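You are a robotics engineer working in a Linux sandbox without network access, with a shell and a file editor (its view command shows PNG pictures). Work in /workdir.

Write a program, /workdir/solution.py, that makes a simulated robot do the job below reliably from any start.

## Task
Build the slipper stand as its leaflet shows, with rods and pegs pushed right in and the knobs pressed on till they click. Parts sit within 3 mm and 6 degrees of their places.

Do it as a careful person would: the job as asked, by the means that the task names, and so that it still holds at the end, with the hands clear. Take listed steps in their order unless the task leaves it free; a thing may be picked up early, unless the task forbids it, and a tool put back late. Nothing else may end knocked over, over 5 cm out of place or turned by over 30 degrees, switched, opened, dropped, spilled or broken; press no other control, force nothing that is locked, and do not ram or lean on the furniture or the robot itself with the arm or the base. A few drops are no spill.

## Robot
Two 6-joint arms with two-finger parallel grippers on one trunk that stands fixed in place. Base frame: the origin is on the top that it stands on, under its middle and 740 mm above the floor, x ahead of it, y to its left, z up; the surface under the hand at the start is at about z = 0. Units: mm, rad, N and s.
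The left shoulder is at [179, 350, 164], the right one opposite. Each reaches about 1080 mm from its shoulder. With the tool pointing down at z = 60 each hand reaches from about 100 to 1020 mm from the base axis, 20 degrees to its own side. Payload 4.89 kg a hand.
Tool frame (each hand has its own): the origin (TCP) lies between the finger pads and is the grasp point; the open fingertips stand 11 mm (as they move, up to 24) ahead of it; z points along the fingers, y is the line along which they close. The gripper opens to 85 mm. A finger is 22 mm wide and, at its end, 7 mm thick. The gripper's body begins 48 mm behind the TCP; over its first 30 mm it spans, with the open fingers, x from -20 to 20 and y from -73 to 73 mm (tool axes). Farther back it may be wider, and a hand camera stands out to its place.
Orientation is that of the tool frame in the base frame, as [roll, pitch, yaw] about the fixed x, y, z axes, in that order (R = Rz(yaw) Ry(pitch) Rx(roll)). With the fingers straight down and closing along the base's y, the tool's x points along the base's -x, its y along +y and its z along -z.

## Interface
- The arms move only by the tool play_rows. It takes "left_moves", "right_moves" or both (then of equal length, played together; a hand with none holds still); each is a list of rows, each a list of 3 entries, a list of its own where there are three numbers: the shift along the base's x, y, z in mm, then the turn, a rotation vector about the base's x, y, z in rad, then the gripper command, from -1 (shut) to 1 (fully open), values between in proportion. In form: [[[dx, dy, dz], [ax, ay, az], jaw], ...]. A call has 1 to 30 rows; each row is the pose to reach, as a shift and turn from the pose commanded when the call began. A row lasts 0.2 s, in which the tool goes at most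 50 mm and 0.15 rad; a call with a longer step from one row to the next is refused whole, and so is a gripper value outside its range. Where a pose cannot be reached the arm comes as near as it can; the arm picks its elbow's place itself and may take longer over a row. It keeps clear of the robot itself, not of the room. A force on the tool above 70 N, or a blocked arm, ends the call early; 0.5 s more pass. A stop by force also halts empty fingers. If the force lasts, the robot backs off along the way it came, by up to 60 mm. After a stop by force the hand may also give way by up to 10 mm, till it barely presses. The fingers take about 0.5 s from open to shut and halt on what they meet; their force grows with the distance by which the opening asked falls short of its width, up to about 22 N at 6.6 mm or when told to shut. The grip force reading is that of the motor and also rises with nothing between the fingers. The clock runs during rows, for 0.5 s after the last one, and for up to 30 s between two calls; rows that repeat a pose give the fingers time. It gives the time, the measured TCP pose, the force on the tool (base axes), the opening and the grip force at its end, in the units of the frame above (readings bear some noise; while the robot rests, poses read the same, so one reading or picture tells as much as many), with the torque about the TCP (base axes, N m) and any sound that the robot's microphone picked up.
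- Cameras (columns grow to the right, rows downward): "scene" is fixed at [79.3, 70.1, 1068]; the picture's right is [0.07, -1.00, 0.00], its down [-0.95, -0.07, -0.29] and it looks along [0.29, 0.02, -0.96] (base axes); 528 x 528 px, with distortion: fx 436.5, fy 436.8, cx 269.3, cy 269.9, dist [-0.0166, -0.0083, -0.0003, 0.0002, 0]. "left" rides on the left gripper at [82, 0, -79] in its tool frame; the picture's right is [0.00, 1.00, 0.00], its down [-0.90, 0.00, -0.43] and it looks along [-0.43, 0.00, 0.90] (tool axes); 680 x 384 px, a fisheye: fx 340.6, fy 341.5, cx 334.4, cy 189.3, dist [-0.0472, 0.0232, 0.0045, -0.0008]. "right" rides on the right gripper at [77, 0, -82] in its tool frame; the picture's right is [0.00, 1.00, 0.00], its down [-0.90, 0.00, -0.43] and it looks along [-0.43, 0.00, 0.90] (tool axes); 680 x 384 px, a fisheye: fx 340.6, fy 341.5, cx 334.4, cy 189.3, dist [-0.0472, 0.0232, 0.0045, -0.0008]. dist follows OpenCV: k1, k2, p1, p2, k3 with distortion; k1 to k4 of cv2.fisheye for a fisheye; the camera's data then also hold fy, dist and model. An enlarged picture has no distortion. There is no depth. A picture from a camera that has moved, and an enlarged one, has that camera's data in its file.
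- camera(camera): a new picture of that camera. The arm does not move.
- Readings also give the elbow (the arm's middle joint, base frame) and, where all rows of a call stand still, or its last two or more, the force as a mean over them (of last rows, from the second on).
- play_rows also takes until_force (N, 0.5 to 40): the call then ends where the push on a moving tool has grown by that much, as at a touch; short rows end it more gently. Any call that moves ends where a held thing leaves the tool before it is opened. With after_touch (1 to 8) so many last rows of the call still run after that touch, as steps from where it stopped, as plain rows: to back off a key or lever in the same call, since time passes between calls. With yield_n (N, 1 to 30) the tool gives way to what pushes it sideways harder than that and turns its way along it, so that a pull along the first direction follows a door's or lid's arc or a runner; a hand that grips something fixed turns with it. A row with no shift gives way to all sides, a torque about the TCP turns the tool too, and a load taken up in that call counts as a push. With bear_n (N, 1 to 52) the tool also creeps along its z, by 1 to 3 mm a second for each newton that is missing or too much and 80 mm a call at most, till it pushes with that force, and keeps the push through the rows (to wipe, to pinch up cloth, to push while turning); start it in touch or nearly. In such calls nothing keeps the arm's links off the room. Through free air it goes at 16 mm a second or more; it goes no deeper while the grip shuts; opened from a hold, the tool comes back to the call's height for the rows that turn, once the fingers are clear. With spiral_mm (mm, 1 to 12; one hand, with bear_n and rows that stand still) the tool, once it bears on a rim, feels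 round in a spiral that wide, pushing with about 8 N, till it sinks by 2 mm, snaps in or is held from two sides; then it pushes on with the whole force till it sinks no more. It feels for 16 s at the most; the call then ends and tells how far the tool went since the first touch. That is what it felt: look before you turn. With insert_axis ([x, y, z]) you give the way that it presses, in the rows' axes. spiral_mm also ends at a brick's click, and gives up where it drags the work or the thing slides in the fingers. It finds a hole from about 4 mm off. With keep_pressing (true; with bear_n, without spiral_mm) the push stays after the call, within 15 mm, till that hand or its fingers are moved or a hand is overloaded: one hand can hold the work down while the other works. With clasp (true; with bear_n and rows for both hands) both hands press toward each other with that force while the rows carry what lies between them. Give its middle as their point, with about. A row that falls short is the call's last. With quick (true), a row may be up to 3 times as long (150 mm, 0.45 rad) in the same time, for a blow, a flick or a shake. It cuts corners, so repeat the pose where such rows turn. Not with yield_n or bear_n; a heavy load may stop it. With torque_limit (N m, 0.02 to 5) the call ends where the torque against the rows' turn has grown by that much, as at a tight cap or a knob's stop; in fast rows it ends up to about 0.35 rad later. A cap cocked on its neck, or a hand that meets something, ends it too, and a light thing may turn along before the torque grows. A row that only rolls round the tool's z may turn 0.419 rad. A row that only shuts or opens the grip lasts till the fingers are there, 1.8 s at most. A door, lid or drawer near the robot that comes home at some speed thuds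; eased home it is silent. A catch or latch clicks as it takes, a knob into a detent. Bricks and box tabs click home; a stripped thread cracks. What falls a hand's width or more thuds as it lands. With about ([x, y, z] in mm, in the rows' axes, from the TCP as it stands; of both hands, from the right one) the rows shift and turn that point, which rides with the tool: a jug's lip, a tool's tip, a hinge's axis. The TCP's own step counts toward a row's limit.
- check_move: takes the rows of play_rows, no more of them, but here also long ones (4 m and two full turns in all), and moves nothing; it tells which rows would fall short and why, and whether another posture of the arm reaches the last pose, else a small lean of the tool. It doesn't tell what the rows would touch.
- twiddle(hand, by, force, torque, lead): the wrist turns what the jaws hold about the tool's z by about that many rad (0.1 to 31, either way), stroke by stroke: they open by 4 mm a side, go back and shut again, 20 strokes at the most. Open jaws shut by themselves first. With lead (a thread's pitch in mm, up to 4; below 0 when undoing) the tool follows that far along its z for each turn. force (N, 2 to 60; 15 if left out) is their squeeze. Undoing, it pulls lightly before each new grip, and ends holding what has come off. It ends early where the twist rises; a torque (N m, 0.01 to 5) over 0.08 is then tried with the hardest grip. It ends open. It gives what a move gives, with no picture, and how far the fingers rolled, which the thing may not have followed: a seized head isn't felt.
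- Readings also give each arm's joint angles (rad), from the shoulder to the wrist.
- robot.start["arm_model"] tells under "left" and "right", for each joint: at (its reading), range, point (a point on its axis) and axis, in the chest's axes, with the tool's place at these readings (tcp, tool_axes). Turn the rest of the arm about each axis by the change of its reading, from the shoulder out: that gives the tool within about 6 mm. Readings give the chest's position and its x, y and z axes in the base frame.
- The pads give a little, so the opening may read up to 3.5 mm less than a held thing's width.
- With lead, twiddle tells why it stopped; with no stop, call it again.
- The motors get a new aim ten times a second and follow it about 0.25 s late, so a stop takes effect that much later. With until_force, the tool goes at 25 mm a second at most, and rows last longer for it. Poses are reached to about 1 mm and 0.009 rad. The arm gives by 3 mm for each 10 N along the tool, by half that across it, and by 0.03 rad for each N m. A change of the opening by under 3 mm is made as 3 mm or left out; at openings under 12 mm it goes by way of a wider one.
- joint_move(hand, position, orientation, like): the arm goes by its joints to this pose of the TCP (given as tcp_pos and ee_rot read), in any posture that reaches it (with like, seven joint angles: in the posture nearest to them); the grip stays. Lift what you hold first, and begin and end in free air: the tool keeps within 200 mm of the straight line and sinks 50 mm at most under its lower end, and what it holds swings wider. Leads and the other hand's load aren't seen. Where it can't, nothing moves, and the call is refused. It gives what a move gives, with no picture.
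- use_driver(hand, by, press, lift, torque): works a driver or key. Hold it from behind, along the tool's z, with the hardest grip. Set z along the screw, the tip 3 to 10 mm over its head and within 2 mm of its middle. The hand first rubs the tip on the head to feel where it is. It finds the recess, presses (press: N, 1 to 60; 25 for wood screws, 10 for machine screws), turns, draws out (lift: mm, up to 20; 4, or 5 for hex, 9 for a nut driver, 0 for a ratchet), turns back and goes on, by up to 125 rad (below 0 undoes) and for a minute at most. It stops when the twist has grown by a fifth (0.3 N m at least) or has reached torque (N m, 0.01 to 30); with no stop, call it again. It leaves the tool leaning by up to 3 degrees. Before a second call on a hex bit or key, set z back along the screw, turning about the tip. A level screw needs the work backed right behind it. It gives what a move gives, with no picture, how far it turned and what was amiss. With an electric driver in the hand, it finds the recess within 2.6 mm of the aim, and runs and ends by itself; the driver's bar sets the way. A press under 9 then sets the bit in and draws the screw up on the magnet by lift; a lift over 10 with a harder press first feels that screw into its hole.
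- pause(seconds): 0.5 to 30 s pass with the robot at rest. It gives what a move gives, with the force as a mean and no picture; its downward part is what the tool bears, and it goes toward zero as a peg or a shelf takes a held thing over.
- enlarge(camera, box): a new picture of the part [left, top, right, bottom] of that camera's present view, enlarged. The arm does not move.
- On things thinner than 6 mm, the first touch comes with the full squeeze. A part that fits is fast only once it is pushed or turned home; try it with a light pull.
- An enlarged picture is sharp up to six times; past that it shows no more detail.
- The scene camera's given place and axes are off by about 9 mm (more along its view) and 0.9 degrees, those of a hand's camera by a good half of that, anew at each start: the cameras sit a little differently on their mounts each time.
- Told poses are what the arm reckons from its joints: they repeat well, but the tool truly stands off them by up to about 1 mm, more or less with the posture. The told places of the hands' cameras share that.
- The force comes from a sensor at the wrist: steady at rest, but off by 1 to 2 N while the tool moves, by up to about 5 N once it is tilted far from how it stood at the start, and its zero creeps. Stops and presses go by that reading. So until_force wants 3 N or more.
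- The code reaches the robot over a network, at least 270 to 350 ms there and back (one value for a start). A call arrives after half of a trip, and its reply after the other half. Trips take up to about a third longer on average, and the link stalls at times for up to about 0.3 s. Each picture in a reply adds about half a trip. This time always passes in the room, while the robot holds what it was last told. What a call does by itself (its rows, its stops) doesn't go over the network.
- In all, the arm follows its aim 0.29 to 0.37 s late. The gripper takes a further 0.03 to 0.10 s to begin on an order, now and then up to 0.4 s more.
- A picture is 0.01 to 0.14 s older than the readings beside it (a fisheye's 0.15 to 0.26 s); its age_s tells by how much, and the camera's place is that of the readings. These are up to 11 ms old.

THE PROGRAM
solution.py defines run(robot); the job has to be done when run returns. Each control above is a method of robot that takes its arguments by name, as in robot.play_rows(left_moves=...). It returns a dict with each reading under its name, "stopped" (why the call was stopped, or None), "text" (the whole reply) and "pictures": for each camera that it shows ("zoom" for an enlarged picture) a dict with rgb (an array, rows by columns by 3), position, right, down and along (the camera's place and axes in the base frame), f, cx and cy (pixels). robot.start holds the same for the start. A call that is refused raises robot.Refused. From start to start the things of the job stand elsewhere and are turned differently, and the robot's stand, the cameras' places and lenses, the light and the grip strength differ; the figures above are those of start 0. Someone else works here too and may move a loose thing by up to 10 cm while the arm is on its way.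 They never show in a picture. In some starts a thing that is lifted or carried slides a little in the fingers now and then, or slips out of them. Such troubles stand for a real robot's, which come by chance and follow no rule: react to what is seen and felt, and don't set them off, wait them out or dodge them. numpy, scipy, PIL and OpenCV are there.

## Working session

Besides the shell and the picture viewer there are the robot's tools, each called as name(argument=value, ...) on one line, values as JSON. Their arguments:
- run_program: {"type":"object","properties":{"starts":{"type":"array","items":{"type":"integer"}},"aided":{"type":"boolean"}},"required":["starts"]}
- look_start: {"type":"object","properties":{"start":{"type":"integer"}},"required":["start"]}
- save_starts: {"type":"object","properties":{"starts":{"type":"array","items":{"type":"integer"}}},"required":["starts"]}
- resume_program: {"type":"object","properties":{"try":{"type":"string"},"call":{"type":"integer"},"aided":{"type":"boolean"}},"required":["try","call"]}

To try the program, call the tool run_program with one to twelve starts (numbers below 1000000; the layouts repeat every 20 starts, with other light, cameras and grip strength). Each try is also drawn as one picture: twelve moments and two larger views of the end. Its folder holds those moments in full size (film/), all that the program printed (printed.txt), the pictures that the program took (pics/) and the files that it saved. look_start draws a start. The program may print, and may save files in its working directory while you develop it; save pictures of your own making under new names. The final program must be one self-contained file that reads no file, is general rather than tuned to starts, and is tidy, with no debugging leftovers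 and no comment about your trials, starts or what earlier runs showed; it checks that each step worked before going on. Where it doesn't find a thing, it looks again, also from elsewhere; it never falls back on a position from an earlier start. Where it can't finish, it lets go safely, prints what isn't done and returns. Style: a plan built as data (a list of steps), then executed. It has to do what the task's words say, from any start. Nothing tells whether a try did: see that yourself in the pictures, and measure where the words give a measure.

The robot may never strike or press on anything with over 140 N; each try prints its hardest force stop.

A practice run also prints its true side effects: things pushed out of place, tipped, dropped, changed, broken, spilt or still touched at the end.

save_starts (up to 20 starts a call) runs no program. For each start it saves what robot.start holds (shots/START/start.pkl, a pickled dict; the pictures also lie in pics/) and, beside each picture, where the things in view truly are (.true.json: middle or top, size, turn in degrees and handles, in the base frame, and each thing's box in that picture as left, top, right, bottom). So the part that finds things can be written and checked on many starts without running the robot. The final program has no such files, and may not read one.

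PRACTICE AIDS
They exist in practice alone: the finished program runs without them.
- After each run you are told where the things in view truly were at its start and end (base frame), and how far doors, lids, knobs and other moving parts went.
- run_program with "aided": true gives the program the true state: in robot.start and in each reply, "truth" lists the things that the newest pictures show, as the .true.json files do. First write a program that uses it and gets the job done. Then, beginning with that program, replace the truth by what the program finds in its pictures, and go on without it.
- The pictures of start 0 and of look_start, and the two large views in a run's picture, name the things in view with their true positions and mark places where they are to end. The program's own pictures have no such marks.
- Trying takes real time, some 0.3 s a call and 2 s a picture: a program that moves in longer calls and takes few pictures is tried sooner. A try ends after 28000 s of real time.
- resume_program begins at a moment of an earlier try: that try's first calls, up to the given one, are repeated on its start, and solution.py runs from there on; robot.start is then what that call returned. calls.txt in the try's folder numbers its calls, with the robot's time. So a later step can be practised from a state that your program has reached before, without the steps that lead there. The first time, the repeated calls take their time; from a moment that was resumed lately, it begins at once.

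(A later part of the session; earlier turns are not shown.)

run_program(starts=[60,61,62,63,64,65,66,67,68,69,70,71])

```text
start 60: the program ran to its end; ended at 942 s after 542 calls; force stops 0; side effects: none; picture: runs/041_start60/film.png
truly, at the start (base frame, mm): slipper stand base middle [355.0, 124.0, 12.0], turned -25.0 degrees; heel plate middle [436.0, 367.0, 20.0], turned -93.0 degrees; cross rail middle [388.0, -201.0, 20.0], turned -93.0 degrees; slipper sign middle [460.0, -145.0, 22.0], turned -93.0 degrees; side board middle [439.0, 539.0, 86.0], turned -93.0 degrees; brass rod middle [277.0, -199.0, 22.0], turned -3.0 degrees; locking peg middle [310.0, 353.0, 22.0], turned 178.0 degrees; side board middle [436.0, 479.0, 86.0], turned -93.0 degrees; brass rod middle [322.0, -201.0, 22.0], turned -3.0 degrees; locking peg middle [454.0, -285.0, 22.0], turned -174.0 degrees; rod knob middle [319.0, 515.0, 22.0], turned -2.0 degrees; rod knob middle [316.0, 445.0, 22.0], turned -2.0 degrees; slipper stand leaflet middle [606.0, 104.0, 133.0], turned -93.0 degrees; rod tray middle [369.0, -201.0, 10.0], turned -93.0 degrees; board tray middle [399.0, 429.0, 11.0], turned -93.0 degrees
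truly, at the end (base frame, mm): slipper stand base middle [401.0, 113.0, 12.0], turned -97.0 degrees; heel plate middle [402.0, 113.0, 33.0], turned -97.0 degrees; cross rail middle [402.0, 112.0, 141.0], turned -97.0 degrees; slipper sign middle [402.0, 113.0, 155.0], turned -97.0 degrees; side board middle [411.0, 193.0, 88.0], turned -97.0 degrees; brass rod middle [454.0, 104.0, 115.0], turned -7.0 degrees; locking peg middle [413.0, 202.0, 152.0], turned 173.0 degrees; side board middle [391.0, 32.0, 88.0], turned -97.0 degrees; brass rod middle [348.0, 117.0, 115.0], turned -7.0 degrees; locking peg middle [391.0, 23.0, 152.0], turned -7.0 degrees; rod knob middle [360.0, 219.0, 115.0], turned -7.0 degrees; rod knob middle [466.0, 206.0, 115.0], turned -7.0 degrees; board tray middle [399.0, 429.0, 11.0], turned -93.0 degrees; rod tray middle [369.0, -201.0, 10.0], turned -93.0 degrees
The slipper stand is built.

start 61: the program ran to its end; ended at 1028 s after 595 calls; force stops 0; side effects: none; picture: runs/041_start61/film.png
truly, at the start (base frame, mm): slipper stand base middle [236.0, 58.0, 12.0], turned -25.0 degrees; heel plate middle [409.0, 282.0, 20.0], turned -87.0 degrees; cross rail middle [425.0, -204.0, 19.0], turned -72.0 degrees; slipper sign middle [487.0, -224.0, 22.0], turned -87.0 degrees; side board middle [393.0, 454.0, 86.0], turned -87.0 degrees; brass rod middle [310.0, -297.0, 22.0], turned 3.0 degrees; locking peg middle [285.0, 255.0, 22.0], turned -176.0 degrees; side board middle [397.0, 394.0, 86.0], turned -87.0 degrees; brass rod middle [355.0, -294.0, 22.0], turned 3.0 degrees; locking peg middle [495.0, -364.0, 22.0], turned -169.0 degrees; rod knob middle [276.0, 417.0, 22.0], turned 4.0 degrees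; rod knob middle [280.0, 348.0, 22.0], turned 4.0 degrees; slipper stand leaflet middle [605.0, 39.0, 133.0], turned -87.0 degrees; rod tray middle [402.0, -289.0, 10.0], turned -87.0 degrees; board tray middle [365.0, 340.0, 11.0], turned -87.0 degrees
truly, at the end (base frame, mm): slipper stand base middle [394.0, 24.0, 12.0], turned -88.0 degrees; heel plate middle [395.0, 24.0, 33.0], turned -88.0 degrees; cross rail middle [395.0, 24.0, 141.0], turned -89.0 degrees; slipper sign middle [396.0, 24.0, 155.0], turned -89.0 degrees; side board middle [392.0, 105.0, 88.0], turned -88.0 degrees; brass rod middle [341.0, 20.0, 115.0], turned 2.0 degrees; locking peg middle [393.0, 114.0, 152.0], turned -180.0 degrees; side board middle [397.0, -57.0, 88.0], turned -88.0 degrees; brass rod middle [448.0, 22.0, 115.0], turned 2.0 degrees; locking peg middle [398.0, -66.0, 152.0], turned 2.0 degrees; rod knob middle [338.0, 122.0, 115.0], turned -178.0 degrees; rod knob middle [445.0, 125.0, 115.0], turned 2.0 degrees; board tray middle [365.0, 340.0, 11.0], turned -87.0 degrees; rod tray middle [402.0, -289.0, 10.0], turned -87.0 degrees; slipper stand leaflet middle [605.0, 39.0, 133.0], turned -87.0 degrees
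base, label to the front: the base is not where it was
The slipper stand is built.

start 62: the program ran to its end; ended at 1010 s after 564 calls; force stops 0; side effects: none; picture: runs/041_start62/film.png
truly, at the start (base frame, mm): slipper stand base middle [200.0, 41.0, 12.0], turned 100.0 degrees; heel plate middle [459.0, 282.0, 20.0], turned -97.0 degrees; cross rail middle [371.0, -282.0, 20.0], turned -97.0 degrees; slipper sign middle [448.0, -230.0, 22.0], turned -97.0 degrees; side board middle [473.0, 453.0, 86.0], turned -97.0 degrees; brass rod middle [261.0, -272.0, 22.0], turned -7.0 degrees; locking peg middle [332.0, 276.0, 22.0], turned 174.0 degrees; side board middle [466.0, 393.0, 86.0], turned -97.0 degrees; brass rod middle [306.0, -277.0, 22.0], turned -7.0 degrees; locking peg middle [432.0, -370.0, 22.0], turned -178.0 degrees; rod knob middle [352.0, 438.0, 22.0], turned -6.0 degrees; rod knob middle [344.0, 368.0, 22.0], turned -6.0 degrees; slipper stand leaflet middle [610.0, 8.0, 133.0], turned -97.0 degrees; rod tray middle [353.0, -280.0, 10.0], turned -97.0 degrees; board tray middle [426.0, 346.0, 11.0], turned -97.0 degrees
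truly, at the end (base frame, mm): slipper stand base middle [380.0, 41.0, 12.0], turned -85.0 degrees; heel plate middle [380.0, 41.0, 33.0], turned -85.0 degrees; cross rail middle [379.0, 40.0, 141.0], turned -85.0 degrees; slipper sign middle [379.0, 40.0, 155.0], turned -85.0 degrees; side board middle [372.0, 121.0, 88.0], turned -85.0 degrees; brass rod middle [434.0, 43.0, 115.0], turned -175.0 degrees; locking peg middle [372.0, 130.0, 152.0], turned -175.0 degrees; side board middle [387.0, -40.0, 88.0], turned -85.0 degrees; brass rod middle [327.0, 33.0, 115.0], turned 5.0 degrees; locking peg middle [388.0, -50.0, 152.0], turned 5.0 degrees; rod knob middle [317.0, 135.0, 115.0], turned 5.0 degrees; rod knob middle [424.0, 145.0, 115.0], turned 5.0 degrees; board tray middle [426.0, 346.0, 11.0], turned -97.0 degrees; rod tray middle [353.0, -280.0, 10.0], turned -97.0 degrees
The slipper stand is built.

start 63: the program ran to its end; ended at 954 s after 586 calls; force stops 0; side effects: none; picture: runs/041_start63/film.png
truly, at the start (base frame, mm): slipper stand base middle [260.0, 59.0, 12.0], turned -166.0 degrees; heel plate middle [379.0, 336.0, 20.0], turned -88.0 degrees; cross rail middle [374.0, -235.0, 20.0], turned -88.0 degrees; slipper sign middle [443.0, -173.0, 22.0], turned -88.0 degrees; side board middle [369.0, 507.0, 86.0], turned -88.0 degrees; brass rod middle [264.0, -241.0, 22.0], turned 2.0 degrees; locking peg middle [255.0, 312.0, 22.0], turned -178.0 degrees; side board middle [371.0, 447.0, 86.0], turned -88.0 degrees; brass rod middle [309.0, -239.0, 22.0], turned 2.0 degrees; locking peg middle [447.0, -313.0, 22.0], turned -170.0 degrees; rod knob middle [251.0, 475.0, 22.0], turned 2.0 degrees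; rod knob middle [253.0, 404.0, 22.0], turned 2.0 degrees; slipper stand leaflet middle [569.0, 86.0, 133.0], turned -88.0 degrees; rod tray middle [356.0, -235.0, 10.0], turned -88.0 degrees
truly, at the end (base frame, mm): slipper stand base middle [362.0, 79.0, 12.0], turned -87.0 degrees; heel plate middle [362.0, 80.0, 33.0], turned -87.0 degrees; cross rail middle [362.0, 79.0, 141.0], turned -87.0 degrees; slipper sign middle [362.0, 79.0, 155.0], turned -86.0 degrees; side board middle [358.0, 160.0, 88.0], turned -87.0 degrees; brass rod middle [308.0, 74.0, 115.0], turned 3.0 degrees; locking peg middle [356.0, 169.0, 152.0], turned -176.0 degrees; side board middle [367.0, -1.0, 88.0], turned -87.0 degrees; brass rod middle [416.0, 80.0, 115.0], turned 3.0 degrees; locking peg middle [367.0, -11.0, 152.0], turned -177.0 degrees; rod knob middle [302.0, 177.0, 115.0], turned -177.0 degrees; rod knob middle [410.0, 182.0, 115.0], turned -177.0 degrees; board tray middle [337.0, 394.0, 11.0], turned -88.0 degrees; rod tray middle [356.0, -235.0, 10.0], turned -88.0 degrees; slipper stand leaflet middle [569.0, 86.0, 133.0], turned -88.0 degrees
The slipper stand is built.

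start 64: the program ran to its end; ended at 993 s after 586 calls; force stops 0; side effects: none; picture: runs/041_start64/film.png
truly, at the start (base frame, mm): slipper stand base middle [307.0, -22.0, 12.0], turned -56.0 degrees; heel plate middle [433.0, 231.0, 20.0], turned -91.0 degrees; cross rail middle [399.0, -338.0, 20.0], turned -91.0 degrees; slipper sign middle [470.0, -280.0, 22.0], turned -91.0 degrees; side board middle [432.0, 403.0, 86.0], turned -91.0 degrees; brass rod middle [289.0, -338.0, 22.0], turned -1.0 degrees; locking peg middle [308.0, 214.0, 22.0], turned 179.0 degrees; side board middle [430.0, 343.0, 86.0], turned -91.0 degrees; brass rod middle [334.0, -339.0, 22.0], turned -1.0 degrees; locking peg middle [468.0, -420.0, 22.0], turned -173.0 degrees; rod knob middle [312.0, 376.0, 22.0], turned -1.0 degrees; rod knob middle [311.0, 306.0, 22.0], turned -1.0 degrees; slipper stand leaflet middle [610.0, -28.0, 133.0], turned -91.0 degrees; rod tray middle [381.0, -338.0, 10.0], turned -91.0 degrees; board tray middle [394.0, 292.0, 11.0], turned -91.0 degrees; blue plug middle [571.0, -747.0, 8.0], turned -90.0 degrees
truly, at the end (base frame, mm): slipper stand base middle [396.0, -20.0, 12.0], turned -93.0 degrees; heel plate middle [397.0, -21.0, 33.0], turned -93.0 degrees; cross rail middle [396.0, -21.0, 141.0], turned -93.0 degrees; slipper sign middle [396.0, -22.0, 155.0], turned -93.0 degrees; side board middle [400.0, 61.0, 88.0], turned -93.0 degrees; brass rod middle [450.0, -26.0, 115.0], turned -3.0 degrees; locking peg middle [401.0, 69.0, 152.0], turned 177.0 degrees; side board middle [392.0, -101.0, 88.0], turned -93.0 degrees; brass rod middle [342.0, -20.0, 115.0], turned -3.0 degrees; locking peg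 middle [392.0, -111.0, 152.0], turned 177.0 degrees; rod knob middle [346.0, 83.0, 115.0], turned -2.0 degrees; rod knob middle [455.0, 77.0, 115.0], turned -3.0 degrees; board tray middle [394.0, 292.0, 11.0], turned -91.0 degrees; rod tray middle [381.0, -338.0, 10.0], turned -91.0 degrees; slipper stand leaflet middle [610.0, -28.0, 133.0], turned -91.0 degrees
heel plate: the fingers do not get round the heel plate
The slipper stand is built.

start 65: the program ran to its end; ended at 971 s after 595 calls; force stops 0; side effects: none; picture: runs/041_start65/film.png
truly, at the start (base frame, mm): slipper stand base middle [220.0, 78.0, 12.0], turned -74.0 degrees; heel plate middle [381.0, 322.0, 20.0], turned -93.0 degrees; cross rail middle [340.0, -333.0, 19.0], turned -92.0 degrees; slipper sign middle [398.0, -190.0, 22.0], turned -93.0 degrees; side board middle [387.0, 494.0, 86.0], turned -94.0 degrees; brass rod middle [214.0, -241.0, 22.0], turned -3.0 degrees; locking peg middle [255.0, 310.0, 22.0], turned 177.0 degrees; side board middle [383.0, 435.0, 86.0], turned -93.0 degrees; brass rod middle [259.0, -243.0, 22.0], turned -3.0 degrees; locking peg middle [390.0, -329.0, 22.0], turned -175.0 degrees; rod knob middle [266.0, 472.0, 22.0], turned -3.0 degrees; rod knob middle [262.0, 403.0, 22.0], turned -3.0 degrees; slipper stand leaflet middle [547.0, 57.0, 133.0], turned -93.0 degrees; rod tray middle [307.0, -244.0, 10.0], turned -93.0 degrees; board tray middle [345.0, 385.0, 11.0], turned -94.0 degrees
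truly, at the end (base frame, mm): slipper stand base middle [353.0, 71.0, 12.0], turned -94.0 degrees; heel plate middle [353.0, 72.0, 33.0], turned -94.0 degrees; cross rail middle [353.0, 71.0, 141.0], turned -94.0 degrees; slipper sign middle [353.0, 72.0, 155.0], turned -94.0 degrees; side board middle [358.0, 152.0, 88.0], turned -94.0 degrees; brass rod middle [406.0, 65.0, 115.0], turned 176.0 degrees; locking peg middle [358.0, 161.0, 152.0], turned -4.0 degrees; side board middle [348.0, -10.0, 88.0], turned -94.0 degrees; brass rod middle [299.0, 71.0, 115.0], turned 176.0 degrees; locking peg middle [348.0, -19.0, 152.0], turned 176.0 degrees; rod knob middle [306.0, 174.0, 115.0], turned 176.0 degrees; rod knob middle [412.0, 167.0, 115.0], turned 176.0 degrees; board tray middle [345.0, 385.0, 11.0], turned -94.0 degrees; rod tray middle [307.0, -244.0, 10.0], turned -93.0 degrees; slipper stand leaflet middle [547.0, 57.0, 133.0], turned -93.0 degrees
right side board: the left hand was stopped: stopped in row 4 (left hand): the held thing left the tool; the commanded pose is now the measured one
The slipper stand is built.

start 66: the program ran to its end; ended at 977 s after 601 calls; force stops 0; side effects: none; picture: runs/041_start66/film.png
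truly, at the start (base frame, mm): slipper stand base middle [220.0, 102.0, 12.0], turned 12.0 degrees; heel plate middle [402.0, 344.0, 20.0], turned -92.0 degrees; cross rail middle [355.0, -225.0, 20.0], turned -92.0 degrees; slipper sign middle [427.0, -168.0, 22.0], turned -92.0 degrees; side board middle [404.0, 516.0, 86.0], turned -93.0 degrees; brass rod middle [244.0, -222.0, 22.0], turned -2.0 degrees; locking peg middle [276.0, 329.0, 22.0], turned 178.0 degrees; side board middle [401.0, 456.0, 86.0], turned -92.0 degrees; brass rod middle [289.0, -224.0, 22.0], turned -2.0 degrees; locking peg middle [421.0, -307.0, 22.0], turned -174.0 degrees; rod knob middle [284.0, 492.0, 22.0], turned -2.0 degrees; rod knob middle [281.0, 422.0, 22.0], turned -2.0 degrees; board tray middle [364.0, 406.0, 11.0], turned -93.0 degrees; rod tray middle [337.0, -224.0, 10.0], turned -92.0 degrees; slipper stand leaflet middle [572.0, 81.0, 133.0], turned -92.0 degrees
truly, at the end (base frame, mm): slipper stand base middle [360.0, 92.0, 12.0], turned -95.0 degrees; heel plate middle [360.0, 93.0, 33.0], turned -95.0 degrees; cross rail middle [360.0, 92.0, 141.0], turned -95.0 degrees; slipper sign middle [360.0, 92.0, 155.0], turned -95.0 degrees; side board middle [367.0, 173.0, 88.0], turned -95.0 degrees; brass rod middle [415.0, 85.0, 115.0], turned -5.0 degrees; locking peg middle [367.0, 181.0, 152.0], turned -5.0 degrees; side board middle [354.0, 11.0, 88.0], turned -95.0 degrees; brass rod middle [307.0, 94.0, 115.0], turned -5.0 degrees; locking peg middle [353.0, 2.0, 152.0], turned -5.0 degrees; rod knob middle [316.0, 196.0, 115.0], turned -5.0 degrees; rod knob middle [423.0, 187.0, 115.0], turned 175.0 degrees; board tray middle [365.0, 406.0, 11.0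], turned -92.0 degrees; rod tray middle [337.0, -224.0, 10.0], turned -92.0 degrees; slipper stand leaflet middle [572.0, 81.0, 133.0], turned -92.0 degrees
base, label to the front: the base is not where it was
The slipper stand is built.

start 67: the program ran to its end; ended at 963 s after 575 calls; force stops 0; side effects: none; picture: runs/041_start67/film.png
truly, at the start (base frame, mm): slipper stand base middle [276.0, 97.0, 12.0], turned 156.0 degrees; heel plate middle [378.0, 348.0, 20.0], turned -89.0 degrees; cross rail middle [366.0, -223.0, 20.0], turned -89.0 degrees; slipper sign middle [435.0, -162.0, 22.0], turned -89.0 degrees; side board middle [370.0, 519.0, 86.0], turned -89.0 degrees; brass rod middle [256.0, -227.0, 22.0], turned 1.0 degrees; locking peg middle [253.0, 325.0, 22.0], turned -178.0 degrees; side board middle [371.0, 459.0, 86.0], turned -89.0 degrees; brass rod middle [301.0, -226.0, 22.0], turned 1.0 degrees; locking peg middle [438.0, -301.0, 22.0], turned -171.0 degrees; rod knob middle [251.0, 488.0, 22.0], turned 1.0 degrees; rod knob middle [253.0, 418.0, 22.0], turned 1.0 degrees; slipper stand leaflet middle [564.0, 96.0, 133.0], turned -89.0 degrees; rod tray middle [348.0, -223.0, 10.0], turned -89.0 degrees; board tray middle [337.0, 407.0, 11.0], turned -89.0 degrees
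truly, at the end (base frame, mm): slipper stand base middle [359.0, 95.0, 12.0], turned -87.0 degrees; heel plate middle [359.0, 95.0, 33.0], turned -87.0 degrees; cross rail middle [358.0, 94.0, 141.0], turned -87.0 degrees; slipper sign middle [358.0, 94.0, 155.0], turned -87.0 degrees; side board middle [354.0, 175.0, 88.0], turned -87.0 degrees; brass rod middle [305.0, 89.0, 115.0], turned 3.0 degrees; locking peg middle [353.0, 184.0, 152.0], turned -177.0 degrees; side board middle [363.0, 13.0, 88.0], turned -87.0 degrees; brass rod middle [413.0, 94.0, 115.0], turned 3.0 degrees; locking peg middle [363.0, 4.0, 152.0], turned -177.0 degrees; rod knob middle [299.0, 191.0, 115.0], turned -177.0 degrees; rod knob middle [407.0, 197.0, 115.0], turned -176.0 degrees; board tray middle [337.0, 407.0, 11.0], turned -89.0 degrees; rod tray middle [348.0, -223.0, 10.0], turned -89.0 degrees; slipper stand leaflet middle [564.0, 96.0, 133.0], turned -89.0 degrees
The slipper stand is built.

start 68: the program ran to its end; ended at 969 s after 559 calls; force stops 0; side effects: none; picture: runs/041_start68/film.png
truly, at the start (base frame, mm): slipper stand base middle [263.0, 92.0, 12.0], turned 21.0 degrees; heel plate middle [453.0, 352.0, 20.0], turned -95.0 degrees; cross rail middle [378.0, -214.0, 20.0], turned -95.0 degrees; slipper sign middle [453.0, -161.0, 22.0], turned -95.0 degrees; side board middle [464.0, 523.0, 86.0], turned -95.0 degrees; brass rod middle [268.0, -206.0, 22.0], turned -5.0 degrees; locking peg middle [327.0, 343.0, 22.0], turned 175.0 degrees; side board middle [459.0, 463.0, 86.0], turned -95.0 degrees; brass rod middle [313.0, -210.0, 22.0], turned -5.0 degrees; locking peg middle [440.0, -300.0, 22.0], turned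 -177.0 degrees; rod knob middle [343.0, 505.0, 22.0], turned -5.0 degrees; rod knob middle [336.0, 435.0, 22.0], turned -5.0 degrees; board tray middle [419.0, 415.0, 11.0], turned -95.0 degrees; slipper stand leaflet middle [611.0, 81.0, 133.0], turned -95.0 degrees; rod tray middle [360.0, -212.0, 10.0], turned -95.0 degrees
truly, at the end (base frame, mm): slipper stand base middle [412.0, 104.0, 12.0], turned -101.0 degrees; heel plate middle [411.0, 104.0, 33.0], turned -101.0 degrees; cross rail middle [412.0, 104.0, 141.0], turned -101.0 degrees; slipper sign middle [412.0, 104.0, 155.0], turned -101.0 degrees; side board middle [427.0, 184.0, 88.0], turned -101.0 degrees; brass rod middle [464.0, 92.0, 115.0], turned -10.0 degrees; locking peg middle [428.0, 192.0, 152.0], turned 170.0 degrees; side board middle [397.0, 25.0, 88.0], turned -101.0 degrees; brass rod middle [358.0, 112.0, 115.0], turned -10.0 degrees; locking peg middle [395.0, 15.0, 152.0], turned 170.0 degrees; rod knob middle [377.0, 213.0, 115.0], turned -10.0 degrees; rod knob middle [483.0, 193.0, 115.0], turned -10.0 degrees; board tray middle [419.0, 415.0, 11.0], turned -95.0 degrees; rod tray middle [360.0, -212.0, 10.0], turned -95.0 degrees
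The slipper stand is built.

start 69: the program ran to its end; ended at 1011 s after 603 calls; force stops 0; side effects: none; picture: runs/041_start69/film.png
truly, at the start (base frame, mm): slipper stand base middle [225.0, 122.0, 12.0], turned -42.0 degrees; heel plate middle [342.0, 364.0, 20.0], turned -91.0 degrees; cross rail middle [314.0, -206.0, 20.0], turned -91.0 degrees; slipper sign middle [384.0, -147.0, 22.0], turned -91.0 degrees; side board middle [339.0, 536.0, 86.0], turned -91.0 degrees; brass rod middle [203.0, -207.0, 22.0], turned -1.0 degrees; locking peg middle [217.0, 345.0, 22.0], turned 180.0 degrees; side board middle [339.0, 476.0, 86.0], turned -91.0 degrees; brass rod middle [248.0, -208.0, 22.0], turned -1.0 degrees; locking peg middle [383.0, -287.0, 22.0], turned -172.0 degrees; rod knob middle [220.0, 508.0, 22.0], turned 0.0 degrees; rod knob middle [219.0, 438.0, 22.0], turned 0.0 degrees; slipper stand leaflet middle [521.0, 107.0, 133.0], turned -91.0 degrees; rod tray middle [296.0, -206.0, 10.0], turned -91.0 degrees; board tray middle [303.0, 424.0, 11.0], turned -91.0 degrees
truly, at the end (base frame, mm): slipper stand base middle [322.0, 107.0, 12.0], turned -91.0 degrees; heel plate middle [322.0, 107.0, 33.0], turned -91.0 degrees; cross rail middle [323.0, 106.0, 141.0], turned -92.0 degrees; slipper sign middle [323.0, 106.0, 155.0], turned -92.0 degrees; side board middle [325.0, 188.0, 88.0], turned -92.0 degrees; brass rod middle [377.0, 102.0, 115.0], turned 178.0 degrees; locking peg middle [326.0, 196.0, 152.0], turned -2.0 degrees; side board middle [321.0, 26.0, 88.0], turned -91.0 degrees; brass rod middle [269.0, 106.0, 115.0], turned 178.0 degrees; locking peg middle [321.0, 16.0, 152.0],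 turned -2.0 degrees; rod knob middle [272.0, 209.0, 115.0], turned 178.0 degrees; rod knob middle [380.0, 205.0, 115.0], turned 178.0 degrees; board tray middle [303.0, 424.0, 11.0], turned -91.0 degrees; rod tray middle [295.0, -206.0, 10.0], turned -91.0 degrees; slipper stand leaflet middle [521.0, 107.0, 133.0], turned -91.0 degrees
The slipper stand is built.

start 70: the program ran to its end; ended at 965 s after 553 calls; force stops 0; side effects: none; picture: runs/041_start70/film.png
truly, at the start (base frame, mm): slipper stand base middle [364.0, 156.0, 12.0], turned -84.0 degrees; heel plate middle [409.0, 391.0, 20.0], turned -90.0 degrees; cross rail middle [389.0, -179.0, 20.0], turned -90.0 degrees; slipper sign middle [458.0, -119.0, 22.0], turned -90.0 degrees; side board middle [404.0, 563.0, 86.0], turned -90.0 degrees; brass rod middle [278.0, -181.0, 22.0], turned 0.0 degrees; locking peg middle [284.0, 371.0, 22.0], turned -179.0 degrees; side board middle [404.0, 503.0, 86.0], turned -90.0 degrees; brass rod middle [323.0, -181.0, 22.0], turned 0.0 degrees; locking peg middle [459.0, -259.0, 22.0], turned -172.0 degrees; rod knob middle [285.0, 534.0, 22.0], turned 0.0 degrees; rod knob middle [285.0, 464.0, 22.0], turned 1.0 degrees; slipper stand leaflet middle [592.0, 137.0, 133.0], turned -90.0 degrees; rod tray middle [370.0, -179.0, 10.0], turned -90.0 degrees; board tray middle [369.0, 451.0, 11.0], turned -90.0 degrees
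truly, at the end (base frame, mm): slipper stand base middle [378.0, 134.0, 12.0], turned -87.0 degrees; heel plate middle [378.0, 134.0, 33.0], turned -87.0 degrees; cross rail middle [378.0, 134.0, 141.0], turned -87.0 degrees; slipper sign middle [378.0, 133.0, 155.0], turned -87.0 degrees; side board middle [373.0, 214.0, 88.0], turned -87.0 degrees; brass rod middle [431.0, 135.0, 115.0], turned 3.0 degrees; locking peg middle [372.0, 224.0, 152.0], turned 3.0 degrees; side board middle [383.0, 53.0, 88.0], turned -87.0 degrees; brass rod middle [324.0, 128.0, 115.0], turned 3.0 degrees; locking peg middle [383.0, 44.0, 152.0], turned -177.0 degrees; rod knob middle [318.0, 230.0, 115.0], turned 4.0 degrees; rod knob middle [425.0, 237.0, 115.0], turned 4.0 degrees; board tray middle [369.0, 452.0, 11.0], turned -90.0 degrees; rod tray middle [371.0, -179.0, 10.0], turned -90.0 degrees; slipper stand leaflet middle [592.0, 137.0, 133.0], turned -90.0 degrees
The slipper stand is built.

start 71: the program ran to its end; ended at 1003 s after 570 calls; force stops 0; side effects: none; picture: runs/041_start71/film.png
truly, at the start (base frame, mm): slipper stand base middle [233.0, 54.0, 12.0], turned -134.0 degrees; heel plate middle [423.0, 324.0, 20.0], turned -90.0 degrees; cross rail middle [398.0, -246.0, 20.0], turned -90.0 degrees; slipper sign middle [469.0, -187.0, 22.0], turned -90.0 degrees; side board middle [419.0, 496.0, 86.0], turned -90.0 degrees; brass rod middle [288.0, -248.0, 22.0], turned 0.0 degrees; locking peg middle [298.0, 304.0, 22.0], turned -180.0 degrees; side board middle [419.0, 436.0, 86.0], turned -90.0 degrees; brass rod middle [333.0, -248.0, 22.0], turned 0.0 degrees; locking peg middle [468.0, -327.0, 22.0], turned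 -172.0 degrees; rod knob middle [300.0, 467.0, 22.0], turned 0.0 degrees; rod knob middle [300.0, 397.0, 22.0], turned 0.0 degrees; board tray middle [383.0, 384.0, 11.0], turned -90.0 degrees; rod tray middle [380.0, -246.0, 10.0], turned -90.0 degrees; slipper stand leaflet middle [604.0, 68.0, 133.0], turned -90.0 degrees
truly, at the end (base frame, mm): slipper stand base middle [389.0, 66.0, 12.0], turned -91.0 degrees; heel plate middle [388.0, 66.0, 33.0], turned -91.0 degrees; cross rail middle [389.0, 65.0, 141.0], turned -91.0 degrees; slipper sign middle [388.0, 65.0, 155.0], turned -91.0 degrees; side board middle [391.0, 147.0, 88.0], turned -91.0 degrees; brass rod middle [444.0, 62.0, 115.0], turned -1.0 degrees; locking peg middle [390.0, 155.0, 152.0], turned 179.0 degrees; side board middle [387.0, -15.0, 88.0], turned -91.0 degrees; brass rod middle [335.0, 64.0, 115.0], turned -1.0 degrees; locking peg middle [387.0, -25.0, 152.0], turned 179.0 degrees; rod knob middle [337.0, 167.0, 115.0], turned -1.0 degrees; rod knob middle [446.0, 165.0, 115.0], turned 179.0 degrees; board tray middle [384.0, 384.0, 11.0], turned -90.0 degrees; rod tray middle [380.0, -246.0, 10.0], turned -90.0 degrees
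The slipper stand is built.
```

View /workdir/runs/041_start65/film.png

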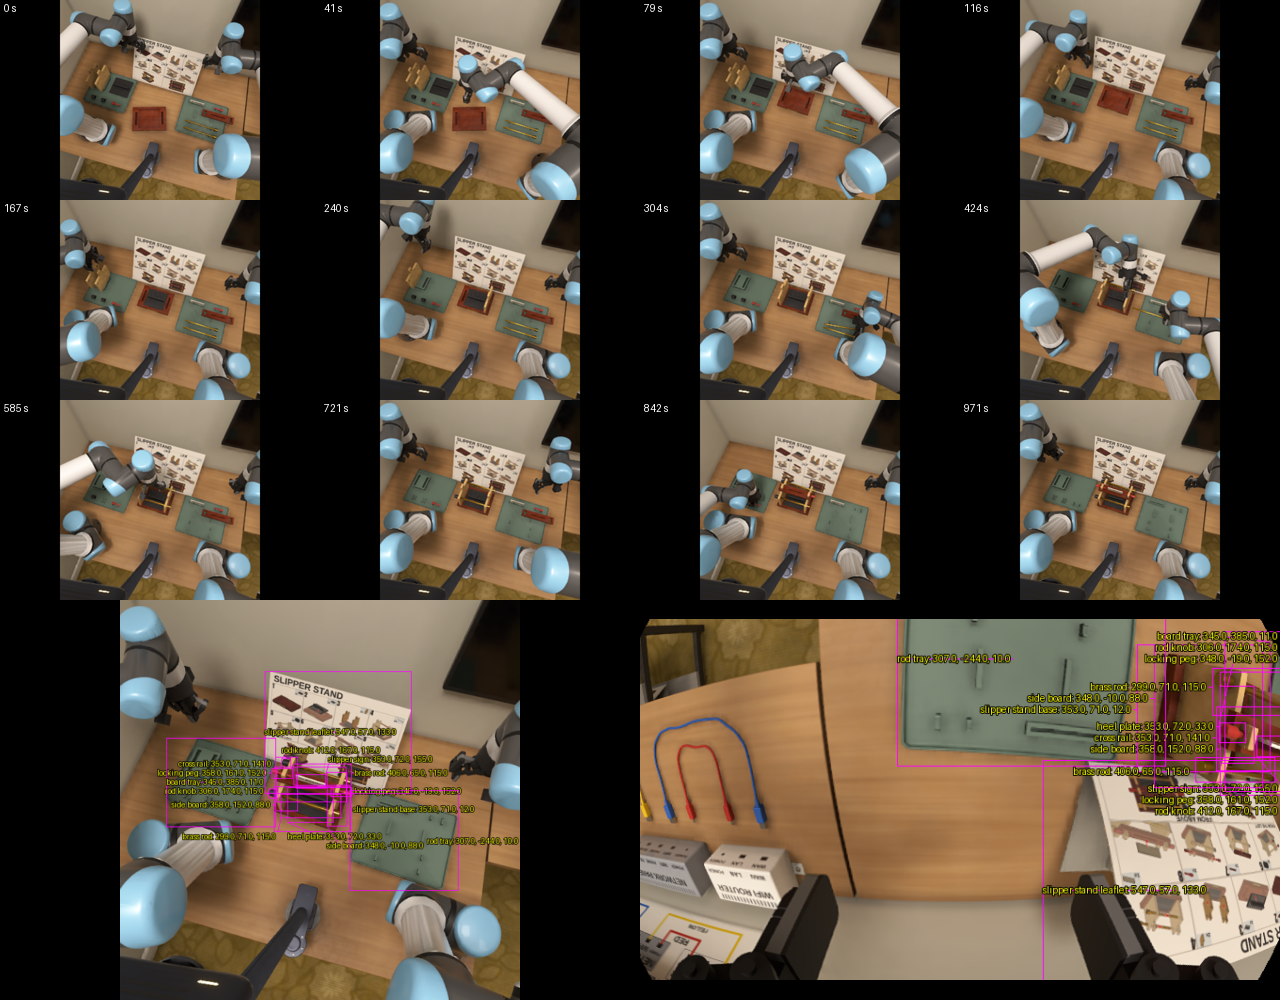

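```bash
cd /workdir; ls runs/041_start65 runs/041_start65/film; ls runs/041_start65/pics | tail -3; grep -c snap runs/041_start6*/calls.txt; tail -3 runs/041_start65/calls.txt | cut -c1-300
```

```text
runs/041_start65:
calls.txt
film
film.png
pics
printed.txt
solution.py

runs/041_start65/film:
00_0s.png
01_41s.png
02_79s.png
03_116s.png
04_167s.png
05_240s.png
06_304s.png
07_424s.png
08_585s.png
09_721s.png
10_842s.png
11_971s.png
647_zoom.png
649_zoom.json
649_zoom.png
runs/041_start60/calls.txt:0
runs/041_start61/calls.txt:0
runs/041_start62/calls.txt:0
runs/041_start63/calls.txt:0
runs/041_start64/calls.txt:0
runs/041_start65/calls.txt:0
runs/041_start66/calls.txt:0
runs/041_start67/calls.txt:0
runs/041_start68/calls.txt:0
runs/041_start69/calls.txt:0
593 966.4 s play_rows
594 966.7 s enlarge
595 970.4 s play_rows
```

```bash
cd /workdir; cat > ends.py <<'E'
import sys,glob,cv2,numpy as np
ims=[]
for d in sorted(glob.glob(f'runs/{sys.argv[1]}_start*')):
    f=sorted(glob.glob(d+'/pics/*_zoom.png'))[-1]
    im=cv2.resize(cv2.imread(f),(340,340),interpolation=cv2.INTER_AREA); im=(255*(im/255.)**0.75).astype(np.uint8)
    cv2.putText(im,d.split('start')[1],(5,25),0,0.8,(0,255,0),2); ims.append(im)
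while len(ims)%4: ims.append(ims[0]*0)
cv2.imwrite('/tmp/m.png',np.vstack([np.hstack(ims[i:i+4]) for i in range(0,len(ims),4)]))
E
python ends.py 041
```

```text
(no output)
```

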